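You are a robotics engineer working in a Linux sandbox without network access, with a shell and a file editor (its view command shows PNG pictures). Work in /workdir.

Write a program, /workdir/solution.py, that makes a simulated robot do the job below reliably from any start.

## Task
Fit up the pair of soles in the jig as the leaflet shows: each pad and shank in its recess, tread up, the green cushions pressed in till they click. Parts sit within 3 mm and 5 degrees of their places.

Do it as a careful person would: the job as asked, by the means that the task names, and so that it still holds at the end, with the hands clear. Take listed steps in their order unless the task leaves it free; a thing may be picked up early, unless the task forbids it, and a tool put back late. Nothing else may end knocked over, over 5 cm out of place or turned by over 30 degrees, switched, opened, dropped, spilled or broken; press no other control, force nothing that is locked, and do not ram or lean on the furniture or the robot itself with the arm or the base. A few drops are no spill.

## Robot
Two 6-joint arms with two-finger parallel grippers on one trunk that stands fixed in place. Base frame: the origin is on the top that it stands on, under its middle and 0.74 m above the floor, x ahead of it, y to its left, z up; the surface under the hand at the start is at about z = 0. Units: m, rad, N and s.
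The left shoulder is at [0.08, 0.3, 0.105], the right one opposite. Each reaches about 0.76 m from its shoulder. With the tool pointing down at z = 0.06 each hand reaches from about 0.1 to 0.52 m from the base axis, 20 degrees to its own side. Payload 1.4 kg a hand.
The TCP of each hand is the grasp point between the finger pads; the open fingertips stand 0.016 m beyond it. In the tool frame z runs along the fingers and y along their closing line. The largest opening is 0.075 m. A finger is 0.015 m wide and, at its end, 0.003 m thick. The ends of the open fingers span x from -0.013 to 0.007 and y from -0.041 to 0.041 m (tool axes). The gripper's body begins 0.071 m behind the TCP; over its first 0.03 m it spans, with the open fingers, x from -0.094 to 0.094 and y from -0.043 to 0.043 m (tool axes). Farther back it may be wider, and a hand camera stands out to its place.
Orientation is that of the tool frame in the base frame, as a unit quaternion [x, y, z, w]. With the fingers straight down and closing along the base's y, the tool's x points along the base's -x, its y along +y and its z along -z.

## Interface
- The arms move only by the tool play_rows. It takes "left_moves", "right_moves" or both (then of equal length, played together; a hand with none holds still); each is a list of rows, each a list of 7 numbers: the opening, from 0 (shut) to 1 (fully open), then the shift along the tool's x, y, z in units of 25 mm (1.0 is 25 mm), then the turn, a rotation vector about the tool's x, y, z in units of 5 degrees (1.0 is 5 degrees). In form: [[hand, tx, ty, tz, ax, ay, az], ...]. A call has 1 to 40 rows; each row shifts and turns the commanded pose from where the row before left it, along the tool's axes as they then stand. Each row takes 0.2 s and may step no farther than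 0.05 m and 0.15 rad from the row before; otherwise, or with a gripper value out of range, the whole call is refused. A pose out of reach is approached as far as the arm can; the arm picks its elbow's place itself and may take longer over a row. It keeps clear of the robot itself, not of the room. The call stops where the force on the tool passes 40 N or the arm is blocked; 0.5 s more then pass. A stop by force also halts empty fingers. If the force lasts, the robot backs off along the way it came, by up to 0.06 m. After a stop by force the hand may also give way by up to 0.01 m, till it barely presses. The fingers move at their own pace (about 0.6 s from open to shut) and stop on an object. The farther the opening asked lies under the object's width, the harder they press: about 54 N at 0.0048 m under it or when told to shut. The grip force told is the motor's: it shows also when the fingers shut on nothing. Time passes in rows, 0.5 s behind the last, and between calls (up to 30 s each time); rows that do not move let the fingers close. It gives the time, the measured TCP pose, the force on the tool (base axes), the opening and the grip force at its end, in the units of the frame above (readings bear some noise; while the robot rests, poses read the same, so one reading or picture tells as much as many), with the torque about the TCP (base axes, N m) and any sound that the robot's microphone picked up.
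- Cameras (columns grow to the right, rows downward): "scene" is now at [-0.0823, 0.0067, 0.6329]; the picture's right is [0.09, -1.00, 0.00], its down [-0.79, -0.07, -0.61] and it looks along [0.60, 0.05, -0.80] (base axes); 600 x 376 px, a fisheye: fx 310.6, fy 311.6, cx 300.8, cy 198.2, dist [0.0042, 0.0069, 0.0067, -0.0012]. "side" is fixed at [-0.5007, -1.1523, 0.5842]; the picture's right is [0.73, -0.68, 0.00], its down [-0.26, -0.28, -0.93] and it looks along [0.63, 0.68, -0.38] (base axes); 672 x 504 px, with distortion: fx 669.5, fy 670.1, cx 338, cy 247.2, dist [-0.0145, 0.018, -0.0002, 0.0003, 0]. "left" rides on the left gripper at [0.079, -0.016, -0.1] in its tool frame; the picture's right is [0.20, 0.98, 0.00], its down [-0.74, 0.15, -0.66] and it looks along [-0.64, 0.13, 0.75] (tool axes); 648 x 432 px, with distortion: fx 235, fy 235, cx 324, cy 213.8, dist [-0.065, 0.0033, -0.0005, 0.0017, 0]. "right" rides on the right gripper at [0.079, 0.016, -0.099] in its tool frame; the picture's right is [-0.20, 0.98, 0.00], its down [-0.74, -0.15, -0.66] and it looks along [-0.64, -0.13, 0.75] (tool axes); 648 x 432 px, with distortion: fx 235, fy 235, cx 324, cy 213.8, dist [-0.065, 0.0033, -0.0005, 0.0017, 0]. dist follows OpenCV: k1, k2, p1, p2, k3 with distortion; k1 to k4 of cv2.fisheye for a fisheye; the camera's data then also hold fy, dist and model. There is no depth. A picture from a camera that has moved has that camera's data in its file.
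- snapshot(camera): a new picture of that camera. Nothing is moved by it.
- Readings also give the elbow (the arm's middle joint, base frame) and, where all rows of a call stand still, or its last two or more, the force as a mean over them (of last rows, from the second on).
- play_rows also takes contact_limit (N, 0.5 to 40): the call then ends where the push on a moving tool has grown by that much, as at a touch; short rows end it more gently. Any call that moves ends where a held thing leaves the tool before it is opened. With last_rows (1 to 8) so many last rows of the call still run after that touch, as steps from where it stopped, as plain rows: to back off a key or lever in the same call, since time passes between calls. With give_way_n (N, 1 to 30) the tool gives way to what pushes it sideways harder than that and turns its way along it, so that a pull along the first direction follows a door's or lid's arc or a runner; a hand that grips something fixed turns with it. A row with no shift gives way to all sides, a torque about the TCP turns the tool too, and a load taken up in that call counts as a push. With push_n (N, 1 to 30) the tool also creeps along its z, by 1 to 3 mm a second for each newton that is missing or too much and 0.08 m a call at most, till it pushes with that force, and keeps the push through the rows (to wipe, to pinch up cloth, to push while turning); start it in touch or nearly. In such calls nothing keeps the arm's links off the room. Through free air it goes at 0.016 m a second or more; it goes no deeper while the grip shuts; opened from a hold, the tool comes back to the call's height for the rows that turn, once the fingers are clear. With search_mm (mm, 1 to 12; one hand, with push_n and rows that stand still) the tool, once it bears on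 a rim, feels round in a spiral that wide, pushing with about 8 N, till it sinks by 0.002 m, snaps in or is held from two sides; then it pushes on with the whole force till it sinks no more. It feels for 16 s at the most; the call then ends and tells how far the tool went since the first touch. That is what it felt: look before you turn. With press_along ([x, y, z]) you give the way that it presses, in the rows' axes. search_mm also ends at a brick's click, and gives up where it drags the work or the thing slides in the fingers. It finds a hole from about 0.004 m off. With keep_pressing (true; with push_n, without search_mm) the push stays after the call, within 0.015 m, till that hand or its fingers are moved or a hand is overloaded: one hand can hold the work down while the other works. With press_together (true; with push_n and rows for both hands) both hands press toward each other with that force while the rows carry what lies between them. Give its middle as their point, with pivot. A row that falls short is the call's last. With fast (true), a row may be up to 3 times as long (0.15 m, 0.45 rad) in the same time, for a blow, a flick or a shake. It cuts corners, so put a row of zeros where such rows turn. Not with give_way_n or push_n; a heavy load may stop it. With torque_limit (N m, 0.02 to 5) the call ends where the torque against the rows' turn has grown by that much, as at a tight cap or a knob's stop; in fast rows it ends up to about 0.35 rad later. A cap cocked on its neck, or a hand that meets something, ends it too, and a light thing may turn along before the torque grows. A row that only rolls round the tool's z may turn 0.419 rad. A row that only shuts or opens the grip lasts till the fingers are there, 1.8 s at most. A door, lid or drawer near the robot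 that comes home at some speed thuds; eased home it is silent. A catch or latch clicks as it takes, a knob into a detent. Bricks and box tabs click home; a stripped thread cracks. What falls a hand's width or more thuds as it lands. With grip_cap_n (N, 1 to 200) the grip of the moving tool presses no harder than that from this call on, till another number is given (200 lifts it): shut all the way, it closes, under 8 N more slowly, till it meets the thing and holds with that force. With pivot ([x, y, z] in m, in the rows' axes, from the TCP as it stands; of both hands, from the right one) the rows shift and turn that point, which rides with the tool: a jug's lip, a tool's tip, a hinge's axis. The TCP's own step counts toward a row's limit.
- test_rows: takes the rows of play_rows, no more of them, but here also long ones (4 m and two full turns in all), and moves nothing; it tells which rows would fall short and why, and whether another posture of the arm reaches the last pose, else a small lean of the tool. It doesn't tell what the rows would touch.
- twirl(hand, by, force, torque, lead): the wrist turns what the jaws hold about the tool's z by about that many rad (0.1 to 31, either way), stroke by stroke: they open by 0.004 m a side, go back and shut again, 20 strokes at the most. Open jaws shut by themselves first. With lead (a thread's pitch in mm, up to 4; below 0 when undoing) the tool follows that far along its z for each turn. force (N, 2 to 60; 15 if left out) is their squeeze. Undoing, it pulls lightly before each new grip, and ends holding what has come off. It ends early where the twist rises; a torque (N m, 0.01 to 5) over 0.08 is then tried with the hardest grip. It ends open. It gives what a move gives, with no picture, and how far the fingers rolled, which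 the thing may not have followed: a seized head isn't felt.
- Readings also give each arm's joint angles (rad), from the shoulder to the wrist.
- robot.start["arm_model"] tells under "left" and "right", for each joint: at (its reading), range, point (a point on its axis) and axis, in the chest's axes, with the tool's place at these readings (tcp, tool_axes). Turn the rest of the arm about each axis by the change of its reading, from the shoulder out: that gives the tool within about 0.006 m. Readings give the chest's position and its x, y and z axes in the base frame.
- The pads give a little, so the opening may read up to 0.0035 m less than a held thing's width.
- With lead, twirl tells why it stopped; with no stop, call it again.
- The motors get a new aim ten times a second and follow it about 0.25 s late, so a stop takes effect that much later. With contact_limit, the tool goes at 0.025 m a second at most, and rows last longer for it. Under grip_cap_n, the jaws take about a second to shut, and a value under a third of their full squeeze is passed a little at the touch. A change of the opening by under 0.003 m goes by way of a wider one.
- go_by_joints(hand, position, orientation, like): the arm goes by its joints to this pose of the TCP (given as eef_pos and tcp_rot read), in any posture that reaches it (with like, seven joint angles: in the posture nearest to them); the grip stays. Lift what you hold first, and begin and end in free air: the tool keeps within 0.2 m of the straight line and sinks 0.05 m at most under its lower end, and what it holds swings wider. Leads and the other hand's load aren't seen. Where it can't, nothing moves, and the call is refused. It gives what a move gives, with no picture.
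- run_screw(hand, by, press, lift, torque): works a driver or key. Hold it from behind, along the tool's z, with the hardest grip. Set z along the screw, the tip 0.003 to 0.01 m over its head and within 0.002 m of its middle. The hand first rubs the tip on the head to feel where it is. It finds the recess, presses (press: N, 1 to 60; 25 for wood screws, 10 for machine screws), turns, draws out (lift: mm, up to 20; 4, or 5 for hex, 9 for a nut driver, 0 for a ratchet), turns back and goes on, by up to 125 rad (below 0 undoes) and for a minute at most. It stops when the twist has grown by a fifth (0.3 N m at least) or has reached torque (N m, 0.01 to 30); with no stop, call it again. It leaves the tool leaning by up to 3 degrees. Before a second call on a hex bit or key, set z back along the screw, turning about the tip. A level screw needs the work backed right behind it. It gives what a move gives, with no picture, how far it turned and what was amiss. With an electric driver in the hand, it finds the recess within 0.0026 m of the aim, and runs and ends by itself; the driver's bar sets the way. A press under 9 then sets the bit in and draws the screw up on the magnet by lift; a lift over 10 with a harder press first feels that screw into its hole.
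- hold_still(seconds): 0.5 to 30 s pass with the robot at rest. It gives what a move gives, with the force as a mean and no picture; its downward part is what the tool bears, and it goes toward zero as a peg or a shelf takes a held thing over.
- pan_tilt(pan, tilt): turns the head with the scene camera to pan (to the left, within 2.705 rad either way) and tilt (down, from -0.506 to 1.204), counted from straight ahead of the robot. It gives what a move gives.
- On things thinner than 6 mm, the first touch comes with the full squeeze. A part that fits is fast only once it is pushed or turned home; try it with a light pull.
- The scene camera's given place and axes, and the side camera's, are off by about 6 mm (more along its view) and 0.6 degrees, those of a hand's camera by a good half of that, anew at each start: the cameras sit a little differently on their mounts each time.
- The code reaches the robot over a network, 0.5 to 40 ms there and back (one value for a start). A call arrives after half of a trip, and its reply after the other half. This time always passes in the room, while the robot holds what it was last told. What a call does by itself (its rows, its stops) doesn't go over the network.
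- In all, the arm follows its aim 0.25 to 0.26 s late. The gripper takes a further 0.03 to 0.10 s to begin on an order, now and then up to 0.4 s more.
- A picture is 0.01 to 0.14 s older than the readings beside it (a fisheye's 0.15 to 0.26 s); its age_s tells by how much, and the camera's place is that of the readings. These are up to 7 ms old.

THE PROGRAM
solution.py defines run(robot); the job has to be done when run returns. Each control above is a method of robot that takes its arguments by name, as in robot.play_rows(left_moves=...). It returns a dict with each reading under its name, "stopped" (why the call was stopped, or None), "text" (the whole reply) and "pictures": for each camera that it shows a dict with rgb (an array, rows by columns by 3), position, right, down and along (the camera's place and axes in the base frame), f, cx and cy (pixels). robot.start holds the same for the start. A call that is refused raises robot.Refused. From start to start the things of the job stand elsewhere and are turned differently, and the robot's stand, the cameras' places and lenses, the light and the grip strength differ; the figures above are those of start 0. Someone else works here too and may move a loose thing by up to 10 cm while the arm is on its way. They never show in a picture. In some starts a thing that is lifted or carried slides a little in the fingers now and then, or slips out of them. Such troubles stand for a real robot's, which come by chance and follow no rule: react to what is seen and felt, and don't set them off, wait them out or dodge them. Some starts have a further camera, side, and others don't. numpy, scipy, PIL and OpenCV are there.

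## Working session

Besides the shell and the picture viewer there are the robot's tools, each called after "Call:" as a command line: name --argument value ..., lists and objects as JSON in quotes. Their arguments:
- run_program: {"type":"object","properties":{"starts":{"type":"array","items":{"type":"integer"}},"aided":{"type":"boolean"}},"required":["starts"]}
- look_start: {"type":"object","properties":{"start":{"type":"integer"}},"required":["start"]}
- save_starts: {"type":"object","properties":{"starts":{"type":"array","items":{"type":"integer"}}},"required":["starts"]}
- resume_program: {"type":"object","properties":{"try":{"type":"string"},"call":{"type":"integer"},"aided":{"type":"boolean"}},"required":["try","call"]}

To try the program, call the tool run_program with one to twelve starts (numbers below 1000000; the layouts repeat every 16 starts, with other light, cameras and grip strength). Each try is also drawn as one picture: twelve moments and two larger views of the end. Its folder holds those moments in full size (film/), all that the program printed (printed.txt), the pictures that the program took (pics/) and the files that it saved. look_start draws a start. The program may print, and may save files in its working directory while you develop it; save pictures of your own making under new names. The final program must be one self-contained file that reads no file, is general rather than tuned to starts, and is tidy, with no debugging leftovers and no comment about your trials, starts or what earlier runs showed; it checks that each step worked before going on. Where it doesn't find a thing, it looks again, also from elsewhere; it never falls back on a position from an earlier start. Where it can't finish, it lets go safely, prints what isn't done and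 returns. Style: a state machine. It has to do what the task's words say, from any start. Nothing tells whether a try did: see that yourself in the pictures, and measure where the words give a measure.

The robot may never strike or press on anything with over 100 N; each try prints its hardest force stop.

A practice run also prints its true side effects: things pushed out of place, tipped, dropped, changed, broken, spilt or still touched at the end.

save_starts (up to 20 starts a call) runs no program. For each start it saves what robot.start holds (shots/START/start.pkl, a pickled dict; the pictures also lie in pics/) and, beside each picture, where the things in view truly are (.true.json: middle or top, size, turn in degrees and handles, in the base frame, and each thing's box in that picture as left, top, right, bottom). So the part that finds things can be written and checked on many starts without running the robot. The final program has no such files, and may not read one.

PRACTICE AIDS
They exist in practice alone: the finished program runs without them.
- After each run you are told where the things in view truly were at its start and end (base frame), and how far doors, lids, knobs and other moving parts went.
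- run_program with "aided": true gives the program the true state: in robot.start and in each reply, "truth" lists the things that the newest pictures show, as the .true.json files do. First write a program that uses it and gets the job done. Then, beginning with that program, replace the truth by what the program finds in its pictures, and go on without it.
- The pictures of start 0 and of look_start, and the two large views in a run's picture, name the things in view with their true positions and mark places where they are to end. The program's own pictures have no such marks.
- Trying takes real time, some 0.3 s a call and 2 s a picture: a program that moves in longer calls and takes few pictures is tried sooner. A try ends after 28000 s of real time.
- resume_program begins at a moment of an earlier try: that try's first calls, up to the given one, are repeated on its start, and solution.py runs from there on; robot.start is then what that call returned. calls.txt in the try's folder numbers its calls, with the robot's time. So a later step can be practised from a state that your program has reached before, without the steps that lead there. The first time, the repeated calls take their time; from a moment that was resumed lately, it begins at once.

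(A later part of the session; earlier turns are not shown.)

Call:
run_program --starts '[206,200,212,213,214,215,220,221,222,223]' --aided true

```text
start 206: the program ran to its end; ended at 1184 s after 899 calls; force stops 0; side effects: none; picture: runs/036_start206/film.png
truly, at the start (base frame, m): right midsole middle [0.37, 0.024, 0.012], turned -88.0 degrees; heel pad middle [0.398, -0.656, 0.006], turned -107.0 degrees; shank middle [0.438, 0.208, 0.005], turned 146.0 degrees; right outer pad middle [0.397, -0.574, 0.006], turned -110.0 degrees; right inner pad middle [0.181, -0.022, 0.006], turned -145.0 degrees; right toe pad middle [0.41, 0.33, 0.006], turned -83.0 degrees; left midsole middle [0.348, -0.383, 0.012], turned -86.0 degrees; heel pad middle [0.159, 0.171, 0.006], turned 36.0 degrees; shank middle [0.392, -0.487, 0.005], turned -62.0 degrees; left outer pad middle [0.626, 0.179, 0.006], turned -46.0 degrees; left inner pad middle [0.514, -0.649, 0.006], turned 148.0 degrees; left toe pad middle [0.585, -0.481, 0.006], turned 44.0 degrees; heel cushion middle [0.359, 0.197, 0.005], turned -93.0 degrees; heel cushion middle [0.287, -0.551, 0.005], turned -115.0 degrees
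truly, at the end (base frame, m): right midsole middle [0.369, -0.115, 0.022], turned -90.0 degrees; heel pad middle [0.262, -0.229, 0.036], turned -90.0 degrees; shank middle [0.357, -0.109, 0.035], turned -91.0 degrees; right outer pad middle [0.416, -0.091, 0.036], turned -91.0 degrees; right inner pad middle [0.426, -0.14, 0.036], turned -90.0 degrees; right toe pad middle [0.472, -0.117, 0.036], turned -90.0 degrees; left midsole middle [0.369, -0.225, 0.022], turned -89.0 degrees; heel pad middle [0.263, -0.112, 0.036], turned -91.0 degrees; shank middle [0.357, -0.231, 0.035], turned -90.0 degrees; left outer pad middle [0.416, -0.249, 0.036], turned -90.0 degrees; left inner pad middle [0.426, -0.201, 0.036], turned -90.0 degrees; left toe pad middle [0.471, -0.223, 0.036], turned -90.0 degrees; heel cushion middle [0.309, -0.112, 0.035], turned -94.0 degrees; heel cushion middle [0.309, -0.228, 0.035], turned -115.0 degrees
both soles are fitted up

start 200: the program ran to its end; ended at 1623 s after 1113 calls; force stops 0; side effects: none; picture: runs/036_start200/film.png
truly, at the start (base frame, m): right midsole middle [0.377, 0.269, 0.012], turned -87.0 degrees; heel pad middle [0.408, -0.366, 0.006], turned -158.0 degrees; shank middle [0.31, 0.367, 0.005], turned 124.0 degrees; right outer pad middle [0.196, -0.375, 0.006], turned -101.0 degrees; right inner pad middle [0.292, 0.461, 0.006], turned -27.0 degrees; right toe pad middle [0.133, 0.217, 0.006], turned 98.0 degrees; left midsole middle [0.33, -0.15, 0.012], turned 95.0 degrees; heel pad middle [0.551, 0.416, 0.006], turned 68.0 degrees; shank middle [0.553, -0.257, 0.005], turned 102.0 degrees; left outer pad middle [0.409, 0.45, 0.006], turned -89.0 degrees; left inner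 pad middle [0.313, -0.293, 0.006], turned -133.0 degrees; left toe pad middle [0.459, -0.267, 0.006], turned 138.0 degrees; heel cushion middle [0.548, 0.331, 0.005], turned -103.0 degrees; heel cushion middle [0.543, -0.338, 0.005], turned -118.0 degrees; leaflet middle [0.653, 0.016, 0.133], turned -90.0 degrees
truly, at the end (base frame, m): right midsole middle [0.369, 0.085, 0.022], turned -90.0 degrees; heel pad middle [0.262, -0.028, 0.036], turned -89.0 degrees; shank middle [0.356, 0.092, 0.035], turned -90.0 degrees; right outer pad middle [0.416, 0.109, 0.036], turned -90.0 degrees; right inner pad middle [0.427, 0.061, 0.036], turned -90.0 degrees; right toe pad middle [0.471, 0.083, 0.036], turned -91.0 degrees; left midsole middle [0.369, -0.025, 0.022], turned -90.0 degrees; heel pad middle [0.263, 0.088, 0.036], turned -92.0 degrees; shank middle [0.356, -0.031, 0.035], turned -90.0 degrees; left outer pad middle [0.415, -0.05, 0.036], turned -90.0 degrees; left inner pad middle [0.425, -0.001, 0.036], turned -89.0 degrees; left toe pad middle [0.471, -0.023, 0.036], turned -89.0 degrees; heel cushion middle [0.309, 0.088, 0.035], turned -106.0 degrees; heel cushion middle [0.309, -0.028, 0.035], turned -119.0 degrees; heel clamp plate middle [0.185, -0.88, 0.015], turned -90.0 degrees; plate rest middle [0.255, -0.88, 0.006], turned -90.0 degrees
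fetch: the left arm would come too near to the robot
pick: the right arm would come too near to the robot
fetch: no free path for the left arm
fetch: the left arm would come too near to the robot
fetch: the left arm would come too near to the robot
fetch: the right arm would come too near to the robot
fetch: the left arm would come too near to the robot
fetch: the left arm would come too near to the robot
fetch: the right arm would come too near to the robot
both soles are fitted up

start 212: the program ran to its end; ended at 1509 s after 1099 calls; force stops 0; side effects: none; picture: runs/036_start212/film.png
truly, at the start (base frame, m): right midsole middle [0.37, -0.076, 0.012], turned -88.0 degrees; heel pad middle [0.407, -0.642, 0.006], turned 137.0 degrees; shank middle [0.594, 0.148, 0.005], turned -47.0 degrees; right outer pad middle [0.151, -0.62, 0.006], turned -77.0 degrees; right inner pad middle [0.297, 0.216, 0.006], turned -168.0 degrees; right toe pad middle [0.352, 0.121, 0.006], turned 175.0 degrees; left midsole middle [0.16, -0.471, 0.012], turned 99.0 degrees; heel pad middle [0.434, 0.044, 0.006], turned 10.0 degrees; shank middle [0.379, -0.77, 0.005], turned -48.0 degrees; left outer pad middle [0.466, 0.208, 0.006], turned -57.0 degrees; left inner pad middle [0.648, -0.659, 0.006], turned 28.0 degrees; left toe pad middle [0.28, -0.803, 0.006], turned 87.0 degrees; heel cushion middle [0.14, -0.147, 0.005], turned -82.0 degrees; heel cushion middle [0.257, -0.623, 0.005], turned -165.0 degrees; leaflet middle [0.656, -0.154, 0.133], turned -88.0 degrees
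truly, at the end (base frame, m): right midsole middle [0.369, -0.215, 0.022], turned -91.0 degrees; heel pad middle [0.264, -0.327, 0.036], turned -91.0 degrees; shank middle [0.356, -0.208, 0.035], turned -92.0 degrees; right outer pad middle [0.416, -0.191, 0.036], turned -91.0 degrees; right inner pad middle [0.426, -0.239, 0.036], turned -92.0 degrees; right toe pad middle [0.472, -0.218, 0.036], turned -92.0 degrees; left midsole middle [0.37, -0.325, 0.022], turned -90.0 degrees; heel pad middle [0.263, -0.211, 0.036], turned -90.0 degrees; shank middle [0.356, -0.332, 0.035], turned -90.0 degrees; left outer pad middle [0.416, -0.349, 0.036], turned -90.0 degrees; left inner pad middle [0.427, -0.302, 0.036], turned -91.0 degrees; left toe pad middle [0.473, -0.324, 0.036], turned -90.0 degrees; heel cushion middle [0.309, -0.212, 0.035], turned -83.0 degrees; heel cushion middle [0.31, -0.328, 0.035], turned -164.0 degrees
pick: a pose is out of the right arm's reach
pick: a pose is out of the right arm's reach
pick: a pose is out of the right arm's reach
pick: a pose is out of the right arm's reach
pick: a pose is out of the right arm's reach
pick: a pose is out of the right arm's reach
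both soles are fitted up

start 213: the program ran to its end; ended at 1209 s after 915 calls; force stops 0; side effects: none; picture: runs/036_start213/film.png
truly, at the start (base frame, m): right midsole middle [0.37, 0.124, 0.012], turned -88.0 degrees; heel pad middle [0.25, -0.371, 0.006], turned -45.0 degrees; shank middle [0.286, 0.268, 0.005], turned 80.0 degrees; right outer pad middle [0.404, -0.423, 0.006], turned -93.0 degrees; right inner pad middle [0.367, 0.243, 0.006], turned 9.0 degrees; right toe pad middle [0.172, 0.248, 0.006], turned -113.0 degrees; left midsole middle [0.37, -0.264, 0.012], turned -92.0 degrees; heel pad middle [0.481, 0.432, 0.006], turned 84.0 degrees; shank middle [0.202, -0.452, 0.005], turned 75.0 degrees; left outer pad middle [0.442, 0.272, 0.006], turned 62.0 degrees; left inner pad middle [0.526, -0.422, 0.006], turned 44.0 degrees; left toe pad middle [0.429, -0.519, 0.006], turned -23.0 degrees; heel cushion middle [0.294, 0.395, 0.005], turned 78.0 degrees; heel cushion middle [0.361, -0.353, 0.005], turned -47.0 degrees; leaflet middle [0.66, -0.107, 0.133], turned -91.0 degrees
truly, at the end (base frame, m): right midsole middle [0.369, -0.015, 0.022], turned -90.0 degrees; heel pad middle [0.264, -0.129, 0.036], turned -89.0 degrees; shank middle [0.356, -0.008, 0.035], turned -90.0 degrees; right outer pad middle [0.415, 0.009, 0.036], turned -91.0 degrees; right inner pad middle [0.426, -0.039, 0.036], turned -91.0 degrees; right toe pad middle [0.472, -0.017, 0.036], turned -91.0 degrees; left midsole middle [0.371, -0.126, 0.022], turned -90.0 degrees; heel pad middle [0.262, -0.012, 0.036], turned -91.0 degrees; shank middle [0.358, -0.133, 0.035], turned -91.0 degrees; left outer pad middle [0.417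, -0.151, 0.036], turned -90.0 degrees; left inner pad middle [0.428, -0.103, 0.036], turned -90.0 degrees; left toe pad middle [0.473, -0.124, 0.036], turned -91.0 degrees; heel cushion middle [0.309, -0.012, 0.035], turned 77.0 degrees; heel cushion middle [0.311, -0.129, 0.035], turned -48.0 degrees; heel clamp plate middle [0.185, -0.98, 0.015], turned -90.0 degrees
both soles are fitted up

start 214: the program ran to its end; ended at 1244 s after 936 calls; force stops 0; side effects: none; picture: runs/036_start214/film.png
truly, at the start (base frame, m): right midsole middle [0.408, -0.083, 0.012], turned 84.0 degrees; heel pad middle [0.63, -0.671, 0.006], turned -129.0 degrees; shank middle [0.474, 0.05, 0.005], turned -114.0 degrees; right outer pad middle [0.197, -0.583, 0.006], turned -111.0 degrees; right inner pad middle [0.285, 0.042, 0.006], turned 164.0 degrees; right toe pad middle [0.214, -0.065, 0.006], turned -59.0 degrees; left midsole middle [0.16, -0.477, 0.012], turned 89.0 degrees; heel pad middle [0.357, 0.08, 0.006], turned -110.0 degrees; shank middle [0.392, -0.447, 0.005], turned 177.0 degrees; left outer pad middle [0.277, 0.177, 0.006], turned -79.0 degrees; left inner pad middle [0.358, -0.589, 0.006], turned -173.0 degrees; left toe pad middle [0.101, -0.621, 0.006], turned -85.0 degrees; heel cushion middle [0.582, 0.118, 0.005], turned -87.0 degrees; heel cushion middle [0.538, -0.527, 0.005], turned -173.0 degrees; leaflet middle [0.664, -0.251, 0.133], turned -89.0 degrees
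truly, at the end (base frame, m): right midsole middle [0.37, -0.214, 0.022], turned -89.0 degrees; heel pad middle [0.263, -0.329, 0.036], turned -90.0 degrees; shank middle [0.357, -0.208, 0.035], turned -90.0 degrees; right outer pad middle [0.416, -0.189, 0.036], turned -89.0 degrees; right inner pad middle [0.427, -0.237, 0.036], turned -91.0 degrees; right toe pad middle [0.472, -0.214, 0.036], turned -90.0 degrees; left midsole middle [0.369, -0.325, 0.022], turned -89.0 degrees; heel pad middle [0.263, -0.213, 0.036], turned -89.0 degrees; shank middle [0.356, -0.332, 0.035], turned -89.0 degrees; left outer pad middle [0.416, -0.348, 0.036], turned -89.0 degrees; left inner pad middle [0.426, -0.301, 0.036], turned -90.0 degrees; left toe pad middle [0.471, -0.322, 0.036], turned -90.0 degrees; heel cushion middle [0.31, -0.212, 0.035], turned -94.0 degrees; heel cushion middle [0.309, -0.328, 0.035], turned -172.0 degrees
both soles are fitted up

start 215: the program ran to its end; ended at 1213 s after 903 calls; force stops 0; side effects: none; picture: runs/036_start215/film.png
truly, at the start (base frame, m): right midsole middle [0.38, -0.076, 0.012], turned -91.0 degrees; heel pad middle [0.167, -0.531, 0.006], turned -26.0 degrees; shank middle [0.508, 0.041, 0.005], turned 97.0 degrees; right outer pad middle [0.295, -0.709, 0.006], turned -115.0 degrees; right inner pad middle [0.346, 0.158, 0.006], turned 109.0 degrees; right toe pad middle [0.577, 0.056, 0.006], turned 79.0 degrees; left midsole middle [0.385, -0.483, 0.012], turned -87.0 degrees; heel pad middle [0.112, 0.012, 0.006], turned -79.0 degrees; shank middle [0.318, -0.603, 0.005], turned -169.0 degrees; left outer pad middle [0.202, 0.075, 0.006], turned 152.0 degrees; left inner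 pad middle [0.466, -0.641, 0.006], turned 88.0 degrees; left toe pad middle [0.307, -0.796, 0.006], turned -52.0 degrees; heel cushion middle [0.437, 0.079, 0.005], turned 116.0 degrees; heel cushion middle [0.208, -0.644, 0.005], turned 86.0 degrees; leaflet middle [0.655, -0.275, 0.133], turned -89.0 degrees
truly, at the end (base frame, m): right midsole middle [0.369, -0.215, 0.022], turned -90.0 degrees; heel pad middle [0.263, -0.329, 0.036], turned -91.0 degrees; shank middle [0.357, -0.208, 0.035], turned -91.0 degrees; right outer pad middle [0.415, -0.191, 0.036], turned -90.0 degrees; right inner pad middle [0.427, -0.24, 0.036], turned -91.0 degrees; right toe pad middle [0.472, -0.218, 0.036], turned -90.0 degrees; left midsole middle [0.369, -0.325, 0.022], turned -89.0 degrees; heel pad middle [0.263, -0.213, 0.036], turned -90.0 degrees; shank middle [0.357, -0.332, 0.035], turned -89.0 degrees; left outer pad middle [0.416, -0.349, 0.036], turned -90.0 degrees; left inner pad middle [0.426, -0.301, 0.036], turned -90.0 degrees; left toe pad middle [0.472, -0.322, 0.036], turned -90.0 degrees; heel cushion middle [0.309, -0.212, 0.035], turned 123.0 degrees; heel cushion middle [0.309, -0.328, 0.035], turned 86.0 degrees
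both soles are fitted up

start 220: the program ran to its end; ended at 1314 s after 989 calls; force stops 0; side effects: none; picture: runs/036_start220/film.png
truly, at the start (base frame, m): right midsole middle [0.287, -0.056, 0.012], turned -85.0 degrees; heel pad middle [0.447, -0.792, 0.006], turned -164.0 degrees; shank middle [0.381, 0.167, 0.005], turned 57.0 degrees; right outer pad middle [0.16, -0.576, 0.006], turned -117.0 degrees; right inner pad middle [0.223, 0.15, 0.006], turned 133.0 degrees; right toe pad middle [0.222, 0.059, 0.006], turned 144.0 degrees; left midsole middle [0.366, -0.472, 0.012], turned -90.0 degrees; heel pad middle [0.404, 0.067, 0.006], turned -10.0 degrees; shank middle [0.637, -0.709, 0.005], turned -64.0 degrees; left outer pad middle [0.539, 0.072, 0.006], turned -137.0 degrees; left inner pad middle [0.423, -0.587, 0.006], turned 39.0 degrees; left toe pad middle [0.217, -0.749, 0.006], turned 19.0 degrees; heel cushion middle [0.379, 0.231, 0.005], turned 18.0 degrees; heel cushion middle [0.549, -0.592, 0.005], turned 8.0 degrees
truly, at the end (base frame, m): right midsole middle [0.369, -0.215, 0.022], turned -90.0 degrees; heel pad middle [0.262, -0.328, 0.036], turned -91.0 degrees; shank middle [0.356, -0.208, 0.035], turned -91.0 degrees; right outer pad middle [0.416, -0.191, 0.036], turned -91.0 degrees; right inner pad middle [0.426, -0.239, 0.036], turned -90.0 degrees; right toe pad middle [0.472, -0.217, 0.036], turned -90.0 degrees; left midsole middle [0.369, -0.325, 0.022], turned -90.0 degrees; heel pad middle [0.262, -0.213, 0.036], turned -90.0 degrees; shank middle [0.356, -0.331, 0.035], turned -89.0 degrees; left outer pad middle [0.415, -0.349, 0.036], turned -90.0 degrees; left inner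 pad middle [0.426, -0.301, 0.036], turned -89.0 degrees; left toe pad middle [0.472, -0.323, 0.036], turned -91.0 degrees; heel cushion middle [0.309, -0.213, 0.035], turned 67.0 degrees; heel cushion middle [0.309, -0.328, 0.035], turned -24.0 degrees
both soles are fitted up

start 221: the program ran to its end; ended at 1194 s after 894 calls; force stops 0; side effects: none; picture: runs/036_start221/film.png
truly, at the start (base frame, m): right midsole middle [0.37, 0.124, 0.012], turned -88.0 degrees; heel pad middle [0.36, -0.524, 0.006], turned -17.0 degrees; shank middle [0.621, 0.238, 0.005], turned -61.0 degrees; right outer pad middle [0.206, -0.478, 0.006], turned -112.0 degrees; right inner pad middle [0.116, 0.194, 0.006], turned -105.0 degrees; right toe pad middle [0.367, 0.453, 0.006], turned 114.0 degrees; left midsole middle [0.343, -0.285, 0.012], turned -102.0 degrees; heel pad middle [0.301, 0.303, 0.006], turned 66.0 degrees; shank middle [0.261, -0.404, 0.005], turned -168.0 degrees; left outer pad middle [0.463, 0.225, 0.006], turned -44.0 degrees; left inner pad middle [0.621, -0.412, 0.006], turned 98.0 degrees; left toe pad middle [0.364, -0.427, 0.006], turned -10.0 degrees; heel cushion middle [0.485, 0.316, 0.005], turned 23.0 degrees; heel cushion middle [0.459, -0.467, 0.005], turned -174.0 degrees; leaflet middle [0.645, -0.039, 0.133], turned -91.0 degrees
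truly, at the end (base frame, m): right midsole middle [0.369, -0.015, 0.022], turned -90.0 degrees; heel pad middle [0.263, -0.128, 0.036], turned -89.0 degrees; shank middle [0.356, -0.008, 0.035], turned -91.0 degrees; right outer pad middle [0.415, 0.009, 0.036], turned -91.0 degrees; right inner pad middle [0.426, -0.039, 0.036], turned -89.0 degrees; right toe pad middle [0.472, -0.017, 0.036], turned -90.0 degrees; left midsole middle [0.369, -0.125, 0.022], turned -90.0 degrees; heel pad middle [0.262, -0.012, 0.036], turned -92.0 degrees; shank middle [0.356, -0.132, 0.035], turned -90.0 degrees; left outer pad middle [0.415, -0.15, 0.036], turned -90.0 degrees; left inner pad middle [0.426, -0.101, 0.036], turned -90.0 degrees; left toe pad middle [0.471, -0.123, 0.036], turned -90.0 degrees; heel cushion middle [0.309, -0.012, 0.035], turned 22.0 degrees; heel cushion middle [0.309, -0.128, 0.035], turned -174.0 degrees; heel clamp plate middle [0.185, -0.98, 0.015], turned -90.0 degrees
both soles are fitted up

start 222: the program ran to its end; ended at 1206 s after 909 calls; force stops 0; side effects: none; picture: runs/036_start222/film.png
truly, at the start (base frame, m): right midsole middle [0.37, 0.024, 0.012], turned -88.0 degrees; heel pad middle [0.398, -0.656, 0.006], turned -107.0 degrees; shank middle [0.438, 0.208, 0.005], turned 146.0 degrees; right outer pad middle [0.397, -0.574, 0.006], turned -110.0 degrees; right inner pad middle [0.181, -0.022, 0.006], turned -145.0 degrees; right toe pad middle [0.41, 0.33, 0.006], turned -83.0 degrees; left midsole middle [0.348, -0.383, 0.012], turned -86.0 degrees; heel pad middle [0.159, 0.171, 0.006], turned 36.0 degrees; shank middle [0.392, -0.487, 0.005], turned -62.0 degrees; left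 outer pad middle [0.626, 0.179, 0.006], turned -46.0 degrees; left inner pad middle [0.514, -0.649, 0.006], turned 148.0 degrees; left toe pad middle [0.585, -0.481, 0.006], turned 44.0 degrees; heel cushion middle [0.359, 0.197, 0.005], turned -93.0 degrees; heel cushion middle [0.287, -0.551, 0.005], turned -115.0 degrees
truly, at the end (base frame, m): right midsole middle [0.369, -0.115, 0.022], turned -91.0 degrees; heel pad middle [0.262, -0.229, 0.036], turned -90.0 degrees; shank middle [0.357, -0.108, 0.035], turned -91.0 degrees; right outer pad middle [0.415, -0.091, 0.036], turned -91.0 degrees; right inner pad middle [0.426, -0.14, 0.036], turned -90.0 degrees; right toe pad middle [0.471, -0.117, 0.036], turned -91.0 degrees; left midsole middle [0.369, -0.225, 0.022], turned -90.0 degrees; heel pad middle [0.262, -0.111, 0.036], turned -91.0 degrees; shank middle [0.356, -0.232, 0.035], turned -90.0 degrees; left outer pad middle [0.416, -0.249, 0.036], turned -90.0 degrees; left inner pad middle [0.426, -0.201, 0.036], turned -90.0 degrees; left toe pad middle [0.471, -0.223, 0.036], turned -90.0 degrees; heel cushion middle [0.309, -0.112, 0.035], turned -94.0 degrees; heel cushion middle [0.309, -0.228, 0.035], turned -115.0 degrees
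both soles are fitted up

start 223: the program ran to its end; ended at 1352 s after 1007 calls; force stops 0; side effects: none; picture: runs/036_start223/film.png
truly, at the start (base frame, m): right midsole middle [0.37, 0.124, 0.012], turned -88.0 degrees; heel pad middle [0.393, -0.388, 0.006], turned -36.0 degrees; shank middle [0.417, 0.463, 0.005], turned 155.0 degrees; right outer pad middle [0.216, -0.406, 0.006], turned -102.0 degrees; right inner pad middle [0.455, 0.243, 0.006], turned 99.0 degrees; right toe pad middle [0.284, 0.287, 0.006], turned -33.0 degrees; left midsole middle [0.35, -0.276, 0.012], turned -93.0 degrees; heel pad middle [0.176, 0.309, 0.006], turned 163.0 degrees; shank middle [0.542, -0.573, 0.005], turned 47.0 degrees; left outer pad middle [0.573, 0.262, 0.006], turned -41.0 degrees; left inner pad middle [0.599, -0.353, 0.006], turned -98.0 degrees; left toe pad middle [0.301, -0.392, 0.006], turned -70.0 degrees; heel cushion middle [0.357, 0.212, 0.005], turned 177.0 degrees; heel cushion middle [0.294, -0.487, 0.005], turned -53.0 degrees
truly, at the end (base frame, m): right midsole middle [0.369, -0.015, 0.022], turned -90.0 degrees; heel pad middle [0.265, -0.13, 0.036], turned -89.0 degrees; shank middle [0.356, -0.008, 0.035], turned -91.0 degrees; right outer pad middle [0.416, 0.009, 0.036], turned -91.0 degrees; right inner pad middle [0.425, -0.039, 0.036], turned -90.0 degrees; right toe pad middle [0.472, -0.017, 0.036], turned -91.0 degrees; left midsole middle [0.371, -0.126, 0.022], turned -90.0 degrees; heel pad middle [0.262, -0.012, 0.036], turned -91.0 degrees; shank middle [0.357, -0.132, 0.035], turned -91.0 degrees; left outer pad middle [0.417, -0.151, 0.036], turned -90.0 degrees; left inner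 pad middle [0.428, -0.102, 0.036], turned -90.0 degrees; left toe pad middle [0.474, -0.125, 0.036], turned -90.0 degrees; heel cushion middle [0.309, -0.012, 0.035], turned 174.0 degrees; heel cushion middle [0.311, -0.129, 0.035], turned -53.0 degrees; heel clamp plate middle [0.185, -0.98, 0.015], turned -90.0 degrees
pick: the left arm fell short: stopped in row 5 (left hand): the held thing left the tool; the commanded pose is now the measured one
both soles are fitted up
```

```bash
cd /workdir; echo "--206"; grep -n "CK\|SETBACK\|match\|plan \|push" runs/036_start206/log.txt | grep -i -A8 "heel" | grep "match\|plan \|push\|SETB" | cut -c1-170 | head -24; echo "--200"; grep -n "SETBACK" runs/036_start200/log.txt | head -1; awk '/SETBACK/&&!s{s=NR} {l[NR]=$0} /SETBACK/{e=NR} END{for(i=s-25;i<e+60;i++) print l[i]}' runs/036_start200/log.txt | grep "SETBACK\|match\|plan \|push\|rehears\|width\|down" | cut -c1-230
```

```text
--206
442:[ 681.3]    match left heel pad 0.95 1.0 [ 0.4004 -0.6567  0.    ] -106.5 [   -1.5    -2.1     0.      0.     -0.  -1858.5]
443:[ 681.3] CK 512 plan right outer pad
444:[ 681.3] plan right outer pad ('right', np.float64(0.0), True, array([ 0.4164, -0.0905]))
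448:[ 687.9]    match right outer pad 0.88 1.0 [ 0.3996 -0.576   0.    ] -110.3 [ 1.2  0.9 -0.  -0.   0.  -9.5]
532:[ 845.8]    match left heel pad 0.98 1.0 [ 0.4001 -0.6556  0.    ] -106.7 [-0.9 -0.6  0.   0.   0.  -4.4]
533:[ 845.8] CK 636 plan left heel pad
534:[ 845.8] plan left heel pad ('right', np.float64(20.0), True, array([ 0.2644, -0.2286]))
538:[ 857.6]    match left heel pad 0.97 1.0 [ 0.4011 -0.6568 -0.    ] -106.8 [ 0.9  1.3 -0.  -0.  -0.  -1. ]
568:[ 913.2]    match left heel pad 0.97 1.0 [0.1584 0.1702 0.    ] 35.9 [  0.5  -0.9   0.   -0.    0.  625.7]
569:[ 913.2] CK 684 plan left heel pad
570:[ 913.2] plan right heel pad ('left', np.float64(-10.0), True, array([ 0.264, -0.113]))
574:[ 920.7]    match right heel pad 0.9 1.0 [0.1596 0.1698 0.    ] 35.7 [ 0.7 -1.   0.  -0.   0.  -1.9]
605:[ 986.7]    match right toe pad 0.95 1.0 [0.4094 0.3298 0.    ] -83.0 [   -1.1    -0.9     0.     -0.      0.  -1448.1]
606:[ 986.7] CK 737 plan right toe pad
607:[ 986.7] plan right toe pad ('left', np.float64(0.0), False, array([0.32, 0.08]))
611:[ 996.4]    match right toe pad 0.91 1.0 [0.4102 0.3295 0.    ] -82.7 [ 0.4  0.8 -0.   0.  -0.   5.1]
--200
386:[ 618.3] SETBACK fetch the left arm would come too near to the robot
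[ 609.0]    match right toe pad 0.87 1.0 [0.1339 0.217  0.    ] 97.7 [   0.7    0.8    0.     0.    -0.  1705.5]
[ 609.0] CK 431 plan right toe pad
[ 609.0] plan right toe pad None
[ 609.0] push left [0.0734 0.0197 0.    ] [-1.2176 -0.05    2.4135  1.2062 -0.1711  1.235 ] ([0.133, 0.217, 0.006], 98.0, 0, [0.0, 0.011])
[ 618.3]    rehearsal: left hand would fall short: row 1, 2, 3, 4, 5, 6, 7 (row 1: the arm would meet the robot's body; short by 0.023 m and 0.035 rad; another posture of the arm reaches the last pose)
[ 618.3] SETBACK fetch the left arm would come too near to the robot
[ 623.9]    match right toe pad 0.89 1.0 [0.1332 0.2174 0.    ] 97.8 [ 0.5  0.7 -0.   0.  -0.   0.7]
[ 623.9] CK 443 plan right toe pad
[ 623.9] plan right toe pad None
[ 623.9] push left [-0.0197 -0.0734  0.    ] [-0.2862 -0.0576  2.429   1.2075  0.1504 -1.2421] ([0.133, 0.217, 0.006], 98.0, 0, [0.0, 0.011])
[ 637.0]    match right toe pad 0.88 1.0 [0.1337 0.2169 0.    ] 97.7 [-0.6 -0.4 -0.  -0.   0.  -0.9]
[ 638.8]    down [-1.7  0.7 -0.4] ([0.133, 0.217, 0.006], 98.0, 0, [0.0, 0.011])
[ 642.6]    pushed [1.6 0.6 0.6] ([0.105, 0.183, 0.006], 101.0, 0, [0.0, 0.011])
[ 651.4]    match right toe pad 0.0 1.0 [0.114  0.1435 0.    ] 97.7 [ 0.  0.  0.  0.  0. -0.]
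[ 651.4]    match right toe pad 0.81 1.0 [ 0.1041  0.1839 -0.    ] 100.5 [41.4  4.4 -0.   0.   0.  49. ]
[ 651.4] CK 458 plan right toe pad
[ 651.4] plan right toe pad ('right', np.float64(-42.0), False, array([0.26, 0.22]))
[ 669.9]    rehearsal: right hand would fall short: row 3, 4, 5, 7, 8, 9, 10, 11, 13, 14 (row 3: the arm would meet the robot's body; short by 0.01 m and 0.017 rad; another posture of the arm reaches the last pose)
[ 669.9] SETBACK pick the right arm would come too near to the robot
[ 685.0]    match right outer pad 0.96 1.0 [ 0.196  -0.3757 -0.    ] -101.2 [   -0.3     1.3    -0.     -0.     -0.  -1766.9]
[ 685.0] CK 478 plan right outer pad
[ 685.0] plan right outer pad ('right', np.float64(0.0), False, array([ 0.24, -0.14]))
[ 693.8]    match right outer pad 0.88 1.0 [ 0.1968 -0.3766 -0.    ] -101.3 [ 0.8  1.  -0.   0.  -0.  -1.1]
[ 697.6]    width 43.5 of 44.7 [-0.2  0.7 -0.2 -1.3 -2.3  6.4]
[ 699.2] CK 489 set_down right outer pad
[ 708.7]    down at [ 0.2388 -0.1417 -0.0007]
[ 716.8]    match right outer pad 0.95 1.0 [ 0.2372 -0.1429  0.    ] 20.0 [-2.  -0.6  0.   0.   0.  -0.1]
[ 716.8] CK 506 plan right outer pad
[ 716.8] plan right outer pad ('left', np.float64(0.0), True, array([0.4165, 0.1097]))
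[ 733.1]    match right outer pad 0.86 1.0 [ 0.2385 -0.1426  0.    ] 20.6 [ 1.4 -0.2  0.   0.   0.   8.9]
[ 737.0]    width 43.8 of 44.7 [ 0.1 -0.5  0.   2.8  2.9 -7.7]
[ 782.9]    match left heel pad 0.94 1.0 [0.5506 0.4156 0.    ] 68.6 [  1.4  -0.3  -0.    0.   -0.  106.1]
[ 782.9] CK 554 plan left heel pad
[ 782.9] plan right heel pad ('left', np.float64(-20.0), False, array([0.32, 0.2 ]))
[ 789.5]    match right heel pad 0.88 1.0 [0.5508 0.4166 0.    ] 68.5 [ 1.   0.2  0.   0.   0.  -0.8]
[ 793.3]    width 34.6 of 36.4 [1.3 0.  0.6 1.2 1.3 6. ]
[ 794.9] CK 565 set_down right heel pad
[ 805.0]    down at [0.3174 0.2014 0.0002]
[ 813.1]    match right heel pad 0.9 1.0 [ 0.3166  0.202  -0.    ] -21.0 [ -1.    0.3  -0.    0.   -0.  -12.2]
[ 813.1] CK 582 plan right heel pad
[ 813.1] plan right heel pad ('left', np.float64(0.0), True, array([0.264 , 0.0879]))
[ 817.3]    match right heel pad 0.9 1.0 [ 0.3174  0.2013 -0.    ] -20.9 [ 1.  -0.3  0.  -0.   0.   0.7]
[ 821.2]    width 34.9 of 36.4 [ 0.3  0.4 -0.4 -0.5  0.6 -9.1]
[ 863.0]    match right inner pad 0.75 1.0 [ 0.2923  0.4601 -0.    ] -28.1 [  0.6  -0.2  -0.   -0.   -0.  -10.8]
[ 863.0] CK 625 plan right inner pad
[ 863.0] plan right inner pad ('left', np.float64(-10.0), True, array([0.4276, 0.0616]))
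[ 869.8]    match right inner pad 0.89 1.0 [ 0.2932  0.4607 -0.    ] -27.1 [ 0.6  0.9 -0.   0.  -0.  18.4]
[ 873.7]    width 43.4 of 44.8 [-0.   0.3 -0.3  0.3  1.4 -5.5]
[ 926.0]    match left toe pad 0.89 1.0 [ 0.4588 -0.2672  0.    ] 137.8 [ 0.  -1.1 -0.   0.  -0.   0.8]
[ 926.0] CK 673 plan left toe pad
[ 926.0] plan left toe pad ('right', np.float64(-20.0), True, array([ 0.4727, -0.024 ]))
[ 933.3]    match left toe pad 0.87 1.0 [ 0.4597 -0.2676 -0.    ] 137.9 [-1.  -0.4 -0.  -0.   0.   1.5]
[ 937.2]    width 32.8 of 34.2 [-0.6  0.2  0.5 -2.4 -2.9 -6.5]
[ 982.1]    match left inner pad 0.78 1.0 [ 0.3131 -0.2929  0.    ] -133.0 [   -1.3     1.4     0.      0.      0.  -2321. ]
[ 982.1] CK 716 plan left inner pad
[ 982.1] plan left inner pad ('right', np.float64(-10.0), True, array([ 0.4275, -0.0017]))
[ 991.1]    match left inner pad 0.89 1.0 [ 0.3153 -0.2923  0.    ] -133.4 [-1.9  1.2 -0.   0.  -0.  -7.1]
[ 995.0]    width 43.5 of 44.8 [ 0.1 -0.7 -0.8 -0.4  3.8  7.8]
[1038.6]    match left heel pad 0.92 1.0 [ 0.4089 -0.3655 -0.    ] -158.3 [   -0.8     3.9    -0.      0.     -0.  -2763.4]
[1038.6] CK 759 plan left heel pad
[1038.6] plan left heel pad ('right', np.float64(0.0), True, array([ 0.2638, -0.0277]))
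[1044.3]    match left heel pad 0.92 1.0 [ 0.4092 -0.3658 -0.    ] -158.5 [-0.2  0.3  0.  -0.  -0.  -3.4]
[1048.2]    width 35.4 of 36.4 [-0.2  0.2 -0.3  1.9 -0.9  6.9]
[1097.2]    match left outer pad 0.88 1.0 [ 0.4089  0.4504 -0.    ] -89.0 [    0.3     0.7    -0.      0.     -0.  -1553.1]
[1097.2] CK 807 plan left outer pad
[1097.2] plan left outer pad ('left', np.float64(0.0), False, array([0.22, 0.2 ]))
[1111.8]    match left outer pad 0.83 1.0 [0.4097 0.4502 0.    ] -89.0 [ 0.2  0.7  0.  -0.   0.  -1.1]
[1115.7]    width 32.4 of 33.6 [-0.4 -0.7 -0.7  4.3 -3.   6.8]
[1117.2] CK 818 set_down left outer pad
[1126.6]    down at [0.2183 0.2012 0.0001]
[1135.1]    match left outer pad 0.97 1.0 [0.2168 0.2018 0.    ] -81.0 [ -0.9  -1.4   0.   -0.   -0.  -11.7]
[1135.1] CK 835 plan left outer pad
[1135.1] plan left outer pad ('right', np.float64(-20.0), True, array([ 0.4163, -0.0499]))
[1154.2]    match left outer pad 0.72 1.0 [0.217 0.202 0.   ] -80.0 [-0.2  0.3  0.   0.  -0.  16.6]
[1158.9]    width 43.8 of 44.7 [-0.1 -0.8 -0.1  1.5 -0.6 -3.4]
[1211.7]    match right toe pad 0.79 1.0 [ 0.105   0.1837 -0.    ] 100.4 [-0.4 -0.9  0.   0.   0.  -1.9]
[1211.7] CK 889 plan right toe pad
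[1211.7] plan right toe pad None
[1211.7] push left [ 0.0572 -0.033   0.    ] [-1.1733 -0.001   2.4295  1.1682  0.0012 -0.7693] ([0.104, 0.183, 0.006], 101.0, 0, [0.0, 0.011])
[1211.7]    rehearsal: left hand would fall short: row 12 (row 12: the arm would meet the robot's body; short by 0.013 m and 0.035 rad; no clear posture reaches the last pose from here)
[1211.7]    rehearsal: left hand would fall short: row 10 (row 10: the arm would meet the robot's body; short by 0.013 m and 0.07 rad; no clear posture reaches the last pose from here)
[1211.7]    rehearsal: left hand would fall short: row 9 (row 9: the arm would meet the robot's body; short by 0.012 m and 0.087 rad; no clear posture reaches the last pose from here)
[1211.7]    rehearsal: left hand would fall short: row 10 (row 10: the arm would meet the robot's body; short by 0.016 m and 0.035 rad; no clear posture reaches the last pose from here)
[1211.7]    rehearsal: left hand would fall short: row 10 (row 10: the arm would meet the robot's body; short by 0.014 m and 0.052 rad; no clear posture reaches the last pose from here)
[1211.7]    rehearsal: left hand would fall short: row 11 (row 11: the arm would meet the robot's body; short by 0.014 m and 0.07 rad; no clear posture reaches the last pose from here)
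[1211.7]    rehearsal: left hand would fall short: row 13 (row 13: the arm would meet the robot's body; short by 0.015 m and 0.087 rad; no clear posture reaches the last pose from here)
[1211.7]    rehearsal: left hand would fall short: row 20, 21, 22 (row 20: the arm would meet the robot's body; short by 0.008 m and 0.052 rad; no clear posture reaches the last pose from here)
[1211.7] SETBACK fetch no free path for the left arm
[1238.3]    match right toe pad 0.82 1.0 [0.1052 0.1832 0.    ] 100.5 [-0.5 -0.1  0.   0.   0.   2.2]
[1238.3] CK 908 plan right toe pad
[1238.3] plan right toe pad None
[1238.3] push left [ 0.0572 -0.033   0.    ] [-1.173  -0.0987  2.4603  1.2246  0.0875 -1.3586] ([0.104, 0.183, 0.006], 101.0, 0, [0.0, 0.011])
[1252.7]    rehearsal: left hand would fall short: row 1, 2, 3, 4, 5, 6, 7, 8, 9, 10, 11, 12, 13, 14 (row 1: the arm would meet the robot's body; short by 0.027 m and 0.07 rad; another posture of the arm reaches the last pose)
[1252.7] SETBACK fetch the left arm would come too near to the robot
[1268.2]    match right toe pad 0.79 1.0 [0.1059 0.1837 0.    ] 100.4 [ 0.4 -0.7  0.  -0.   0.  -2. ]
[1268.2] CK 923 plan right toe pad
[1268.2] plan right toe pad None
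[1268.2] push left [ 0.0572 -0.033   0.    ] [-1.559  -0.1282  2.4564  1.2386 -0.1676  1.4751] ([0.104, 0.183, 0.006], 101.0, 0, [0.0, 0.011])
[1285.2]    rehearsal: left hand would fall short: row 1, 2, 3, 4, 5, 6, 7, 8, 9, 10, 11, 12, 13 (row 1: the arm would meet the robot's body; short by 0.029 m and 0.07 rad; another posture of the arm reaches the last pose)
[1285.2] SETBACK fetch the left arm would come too near to the robot
[1304.3]    match right toe pad 0.8 1.0 [0.1048 0.1833 0.    ] 100.6 [-0.2  1.1  0.   0.  -0.   3.7]
[1304.3] CK 938 plan right toe pad
[1304.3] plan right toe pad None
[1304.3] push right [ 0.0734 -0.0197  0.    ] [ 1.6782  0.5377  1.6494  0.5115 -0.0727 -1.383 ] ([0.104, 0.183, 0.006], 101.0, 0, [0.0, 0.011])
[1334.2]    rehearsal: right hand would fall short: row 1, 2, 3, 4, 5, 6, 7, 8, 9, 10, 11, 12, 13, 14 (row 1: the arm would meet the robot's body; short by 0.031 m and 0.035 rad; another posture of the arm reaches the last pose)
[1334.2] SETBACK fetch the right arm would come too near to the robot
[1353.9]    match right toe pad 0.81 1.0 [0.106  0.1838 0.    ] 100.4 [ 0.3 -1.3  0.  -0.  -0.  -4.8]
[1353.9] CK 959 plan right toe pad
[1353.9] plan right toe pad None
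[1353.9] push left [ 0.0528 -0.0305  0.    ] [-1.5208 -0.0704  2.4292  1.2134 -0.1524  1.279 ] ([0.104, 0.183, 0.006], 101.0, 0, [0.0, 0.011])
[1369.7]    rehearsal: left hand would fall short: row 1, 2, 3, 4, 5, 6, 7, 8, 9, 10, 11, 12, 13 (row 1: the arm would meet the robot's body; short by 0.028 m and 0.07 rad; another posture of the arm reaches the last pose)
[1369.7] SETBACK fetch the left arm would come too near to the robot
[1388.0]    match right toe pad 0.79 1.0 [0.105  0.1831 0.    ] 100.8 [-0.6  1.1  0.   0.  -0.   8.4]
[1388.0] CK 974 plan right toe pad
[1388.0] plan right toe pad None
[1388.0] push left [ 0.0734 -0.0197  0.    ] [-1.2017  0.044   2.3833  1.1694 -0.0104 -0.7932] ([0.104, 0.183, 0.006], 101.0, 0, [0.0, 0.011])
[1404.1]    rehearsal: left hand would fall short: row 1, 2, 3, 4, 5, 6, 7, 8, 9, 10, 11, 12, 13, 14 (row 1: the arm would meet the robot's body; short by 0.029 m and 0.017 rad; another posture of the arm reaches the last pose)
[1404.1] SETBACK fetch the left arm would come too near to the robot
[1419.7]    match right toe pad 0.83 1.0 [0.1059 0.184  0.    ] 100.3 [ 0.7 -1.  -0.   0.  -0.  -9.6]
[1419.7] CK 989 plan right toe pad
[1419.7] plan right toe pad None
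[1419.7] push right [0.076 0.    0.   ] [1.416  0.3938 2.0576 0.008  0.1783 1.6087] ([0.104, 0.183, 0.006], 101.0, 0, [0.0, 0.011])
[1450.1]    rehearsal: right hand would fall short: row 4, 5 (row 4: the arm would meet the robot's body; short by 0.008 m and 0.017 rad; another posture of the arm reaches the last pose)
[1450.1] SETBACK fetch the right arm would come too near to the robot
[1468.4]    match right toe pad 0.84 1.0 [0.106  0.1838 0.    ] 100.5 [-0.2 -0.1 -0.   0.   0.   4.4]
[1468.4] CK 1009 plan right toe pad
[1468.4] plan right toe pad None
[1468.4] push right [0.0734 0.0197 0.    ] [1.4209 0.4593 1.7935 0.4534 0.1237 1.5757] ([0.104, 0.183, 0.006], 101.0, 0, [0.0, 0.011])
[1500.8]    match right toe pad 0.79 0.52 [0.1047 0.1845 0.    ] 99.8 [  1.    1.1  -0.   -0.   -0.  -12.6]
[1502.7]    down [ 1.3  0.1 -1.3] ([0.104, 0.183, 0.006], 101.0, 0, [0.0, 0.011])
[1506.3]    pushed [-3.4  0.8  1.2] ([0.167, 0.202, 0.006], 100.0, 0, [0.0, 0.011])
[1524.1]    match right toe pad 0.91 1.0 [0.1676 0.2023 0.    ] 100.2 [-0.  10.6 -0.  -0.  -0.   7.3]
[1524.1] CK 1032 plan right toe pad
[1524.1] plan right toe pad ('left', np.float64(30.0), False, array([0.3 , 0.26]))
[1529.8]    match right toe pad 0.93 1.0 [0.168  0.2014 0.    ] 100.1 [-1.  -0.2  0.  -0.  -0.  -2.5]
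[1533.7]    width 33.4 of 35.0 [ 0.9  1.2  0.6 -4.1  4.1  9.5]
[1535.2] CK 1043 set_down right toe pad
[1544.3]    down at [0.298  0.2614 0.0002]
[1554.8]    match right toe pad 0.84 1.0 [0.2967 0.2624 0.    ] 39.2 [-0.3  1.6  0.   0.  -0.  -5.9]
[1554.8] CK 1060 plan right toe pad
[1554.8] plan right toe pad ('left', np.float64(-20.0), True, array([0.4728, 0.0838]))
[1560.7]    match right toe pad 0.86 1.0 [0.2982 0.2617 0.    ] 39.4 [ 0.7 -1.4 -0.   0.  -0.   4.3]
[1564.6]    width 32.9 of 34.2 [ 0.7 -0.  -0.5  3.1  2.8  2.9]
```

```bash
cd /workdir && echo "--212"; awk '/SETBACK/&&!s{s=NR} {l[NR]=$0} /SETBACK/{e=NR} END{for(i=s-25;i<e+60;i++) print l[i]}' runs/036_start212/log.txt | grep "CK\|match\|plan \|push\|rehears\|width\|down" | cut -c1-190 | head -70; echo "--223";  grep -B12 -A30 SETBACK runs/036_start223/log.txt | grep -v "pic\|in step" | cut -c1-190
```

```text
--212
[1094.2]    match left inner pad 0.0 1.0 [ 0.5858 -0.6208 -0.    ] 28.0 [ 0.  0. -0.  0.  0. -0.]
[1094.2]    match left inner pad 0.88 1.0 [ 0.6341 -0.6502 -0.    ] 29.4 [ 28.9 -48.7   0.    0.   -0.   24.7]
[1094.2] CK 802 plan left inner pad
[1094.2] plan left inner pad None
[1094.2] CK 802 fetch left inner pad
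[1094.2] push right [-0.0537  0.0537  0.    ] [-0.6012  1.1464  0.8228  0.3955 -0.1126  1.8948] ([0.632, -0.65, 0.006], 29.0, 0, [0.0, 0.011])
[1109.8]    match left inner pad 0.89 1.0 [ 0.6326 -0.6521  0.    ] 29.6 [-2.3 -0.9  0.   0.   0.   4.5]
[1111.7]    down [-0.3  1.1 -0.2] ([0.632, -0.65, 0.006], 29.0, 0, [0.0, 0.011])
[1115.9]    pushed [ 3.7 -3.9  9.8] ([0.614, -0.635, 0.006], 34.0, 0, [0.0, 0.011])
[1117.4] CK 811 find left inner pad
[1122.4]    match left inner pad 0.0 1.0 [ 0.5788 -0.5983  0.    ] 29.6 [-0.  0.  0.  0.  0. -0.]
[1122.4]    match left inner pad 0.85 1.0 [ 0.615  -0.6366  0.    ] 34.6 [ 12.5 -51.1   0.   -0.   -0.   86.2]
[1122.4] CK 817 plan left inner pad
[1122.4] plan left inner pad ('right', np.float64(-42.0), False, array([ 0.42, -0.46]))
[1122.4] CK 817 pick left inner pad
[1133.3]    match left inner pad 0.79 1.0 [ 0.6183 -0.64    0.    ] 34.4 [ 0.8 -4.7 -0.   0.  -0.  -2.5]
[1133.3] SETBACK pick a pose is out of the right arm's reach
[1133.3] CK 823 recover left inner pad
[1134.8] CK 825 choose left inner pad
[1134.8] CK 825 find left inner pad
[1139.3]    match left inner pad 0.85 1.0 [ 0.6155 -0.637   0.    ] 34.9 [-0.6  4.1  0.   0.   0.   8.7]
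[1139.3] CK 829 plan left inner pad
[1139.3] plan left inner pad ('right', np.float64(-42.0), False, array([ 0.42, -0.46]))
[1139.3] CK 829 pick left inner pad
[1149.5]    match left inner pad 0.58 1.0 [ 0.6202 -0.6417  0.    ] 35.6 [ 1.2 -6.6 -0.   0.  -0.  11.2]
[1149.5]    match left inner pad 0.59 1.0 [ 0.6205 -0.6415 -0.    ] 36.1 [ 1.5 -6.6 -0.   0.  -0.  20.9]
[1149.5] CK 835 find left inner pad
[1156.6]    match left inner pad 0.89 1.0 [ 0.6156 -0.6371  0.    ] 34.6 [ 0.  -0.1 -0.  -0.  -0.  -5.3]
[1156.6] CK 841 plan left inner pad
[1156.6] plan left inner pad ('right', np.float64(-42.0), False, array([ 0.42, -0.46]))
[1156.6] CK 841 pick left inner pad
[1167.5]    match left inner pad 0.71 1.0 [ 0.6198 -0.6407  0.    ] 35.4 [ 1.4 -5.4  0.   0.   0.  12.9]
[1167.5] SETBACK pick a pose is out of the right arm's reach
[1167.5] CK 847 recover left inner pad
[1175.8] CK 854 choose left inner pad
[1175.8] CK 854 find inner pad
[1181.1]    match right inner pad 0.79 1.0 [0.2973 0.2165 0.    ] -167.5 [   -0.9     2.6     0.      0.     -0.  -2923.7]
[1181.1] CK 858 plan right inner pad
[1181.1] plan right inner pad ('left', np.float64(0.0), False, array([0.3 , 0.06]))
[1181.1] CK 858 pick right inner pad
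[1190.8]    match right inner pad 0.91 1.0 [0.2986 0.2155 0.    ] -167.5 [-1.   1.3  0.  -0.   0.  -0.6]
[1194.9]    width 43.7 of 44.8 [-0.3  1.2  0.2 -4.9 -2.6 -3. ]
[1196.5] CK 869 set_down right inner pad
[1204.1]    down at [ 0.2972  0.061  -0.0002]
[1207.3] CK 880 find right inner pad
[1211.5]    match right inner pad 0.94 1.0 [0.2968 0.0621 0.    ] 139.8 [ 1.  -0.5  0.   0.  -0.  -2.5]
[1211.5] CK 886 plan right inner pad
[1211.5] plan right inner pad ('right', np.float64(0.0), True, array([ 0.4285, -0.2388]))
[1211.5] CK 886 pick right inner pad
[1230.2]    match right inner pad 0.91 1.0 [ 0.2972  0.0619 -0.    ] 139.9 [-0.5 -0.1 -0.   0.   0.   1.1]
[1234.1]    width 43.5 of 44.8 [-1.  -0.4 -0.5  2.9 -5.7 -1.4]
[1235.7] CK 902 place right inner pad
[1264.2] CK 918 press right inner pad
[1277.5] CK 929 check right inner pad
[1277.5] CK 930 choose right inner pad
[1277.5] CK 930 find left inner pad
[1283.9]    match left inner pad 0.88 1.0 [ 0.6149 -0.6364  0.    ] 35.0 [-1.6  6.4  0.  -0.  -0.   5.9]
[1283.9] CK 934 plan left inner pad
[1283.9] plan left inner pad ('right', np.float64(-42.0), False, array([ 0.42, -0.46]))
[1283.9] CK 934 pick left inner pad
[1294.5]    match left inner pad 0.66 1.0 [ 0.62   -0.6408  0.    ] 34.9 [ 1.7 -6.6 -0.   0.   0.  -0.5]
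[1294.5] SETBACK pick a pose is out of the right arm's reach
[1294.5] CK 940 recover left inner pad
[1302.0] CK 947 choose left inner pad
[1302.0] CK 947 find left inner pad
[1307.2]    match left inner pad 0.9 1.0 [ 0.6152 -0.6357  0.    ] 34.7 [-1.   6.9  0.   0.   0.  -4.3]
[1307.2] CK 951 plan left inner pad
[1307.2] plan left inner pad ('right', np.float64(-42.0), False, array([ 0.42, -0.46]))
[1307.2] CK 951 pick left inner pad
[1317.8]    match left inner pad 0.65 1.0 [ 0.6199 -0.6411  0.    ] 35.6 [ 0.7 -7.1 -0.  -0.  -0.  15.2]
--223
[ 305.6]    match right toe pad 0.89 1.0 [0.2845 0.2877 0.    ] -33.3 [  -3.5    0.2    0.    -0.    -0.  -582.1]
[ 305.6] CK 204 plan right shank
[ 305.6] plan right shank ('left', np.float64(0.0), True, array([ 0.3567, -0.0085]))
[ 312.8]    match right shank 0.9 1.0 [0.2978 0.2007 0.    ] -20.0 [ 1.9 -0.1 -0.   0.  -0.  -6.3]
[ 314.4]    settle [-1.3 -0.7  0.1  0.   3.8 -3.4]
[ 315.1]    rest [-0.9 -0.9  0.1]
[ 317.0]    width 26.4 of 27.0 [ 1.2  0.5 -0.1 -1.6  1.4  3.5]
[ 319.4] !! stopped in row 5 (left hand): the held thing left the tool; the commanded pose is now the measured one ['stopped in row 5 (left hand): the held thing left the tool; the commanded
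[ 320.1] CK 215 recover right shank
[ 321.2] CK 217 choose right shank
[ 321.2] CK 217 find right shank
[ 326.1]    match right shank 0.96 1.0 [ 0.3011  0.2102 -0.    ] -28.0 [  -1.2   10.5   -0.    -0.    -0.  -134.5]
[ 326.1] CK 221 plan right shank
[ 326.1] plan right shank ('left', np.float64(-20.0), True, array([ 0.3567, -0.0085]))
[ 332.9]    match right shank 0.9 1.0 [ 0.3034  0.2091 -0.    ] -28.1 [ 2.5  0.2 -0.  -0.  -0.  -0.4]
[ 334.5]    settle [-0.7  1.3  0.1  5.6  6.1 -7.3]
[ 335.2]    rest [-0.7  1.3 -0. ]
[ 336.7]    width 25.9 of 27.0 [-0.8  1.2  0.3 -5.3 -2.2  9.7]
[ 338.2]    held 0.77 0.7 1 [ 0.  -0.1  0.   0.  -0.   3. ] ([0.299, 0.204, 0.035], -27.0, 0, [0.029, 0.04]) 0.029414318365171006
[ 338.2] CK 232 place right shank
[ 344.7]    place 0.93 0.53 [ 0.9  1.3  0.1  1.9  0.1 -4. ]
[ 358.5] LEAD 45
[ 358.5]    place 0.92 0.49 [ 0.2  0.4 -0.7  0.5  0.   5.5]
[ 358.5] TRIAL right shank [ -0.1  -0.1   0.4  -2.1  -8.7 -15.1] ([0.358, -0.009, 0.035], -91.0, 1, [0.03, 0.04])
[ 361.8] CK 248 press right shank
[ 365.8]    place 0.96 0.73 [ 1.5  0.8 -0.4  1.  -0.3 -2.1]
[ 367.5]    settle [ 0.5  0.5 -1.9  2.6  0.3  4.9]
```

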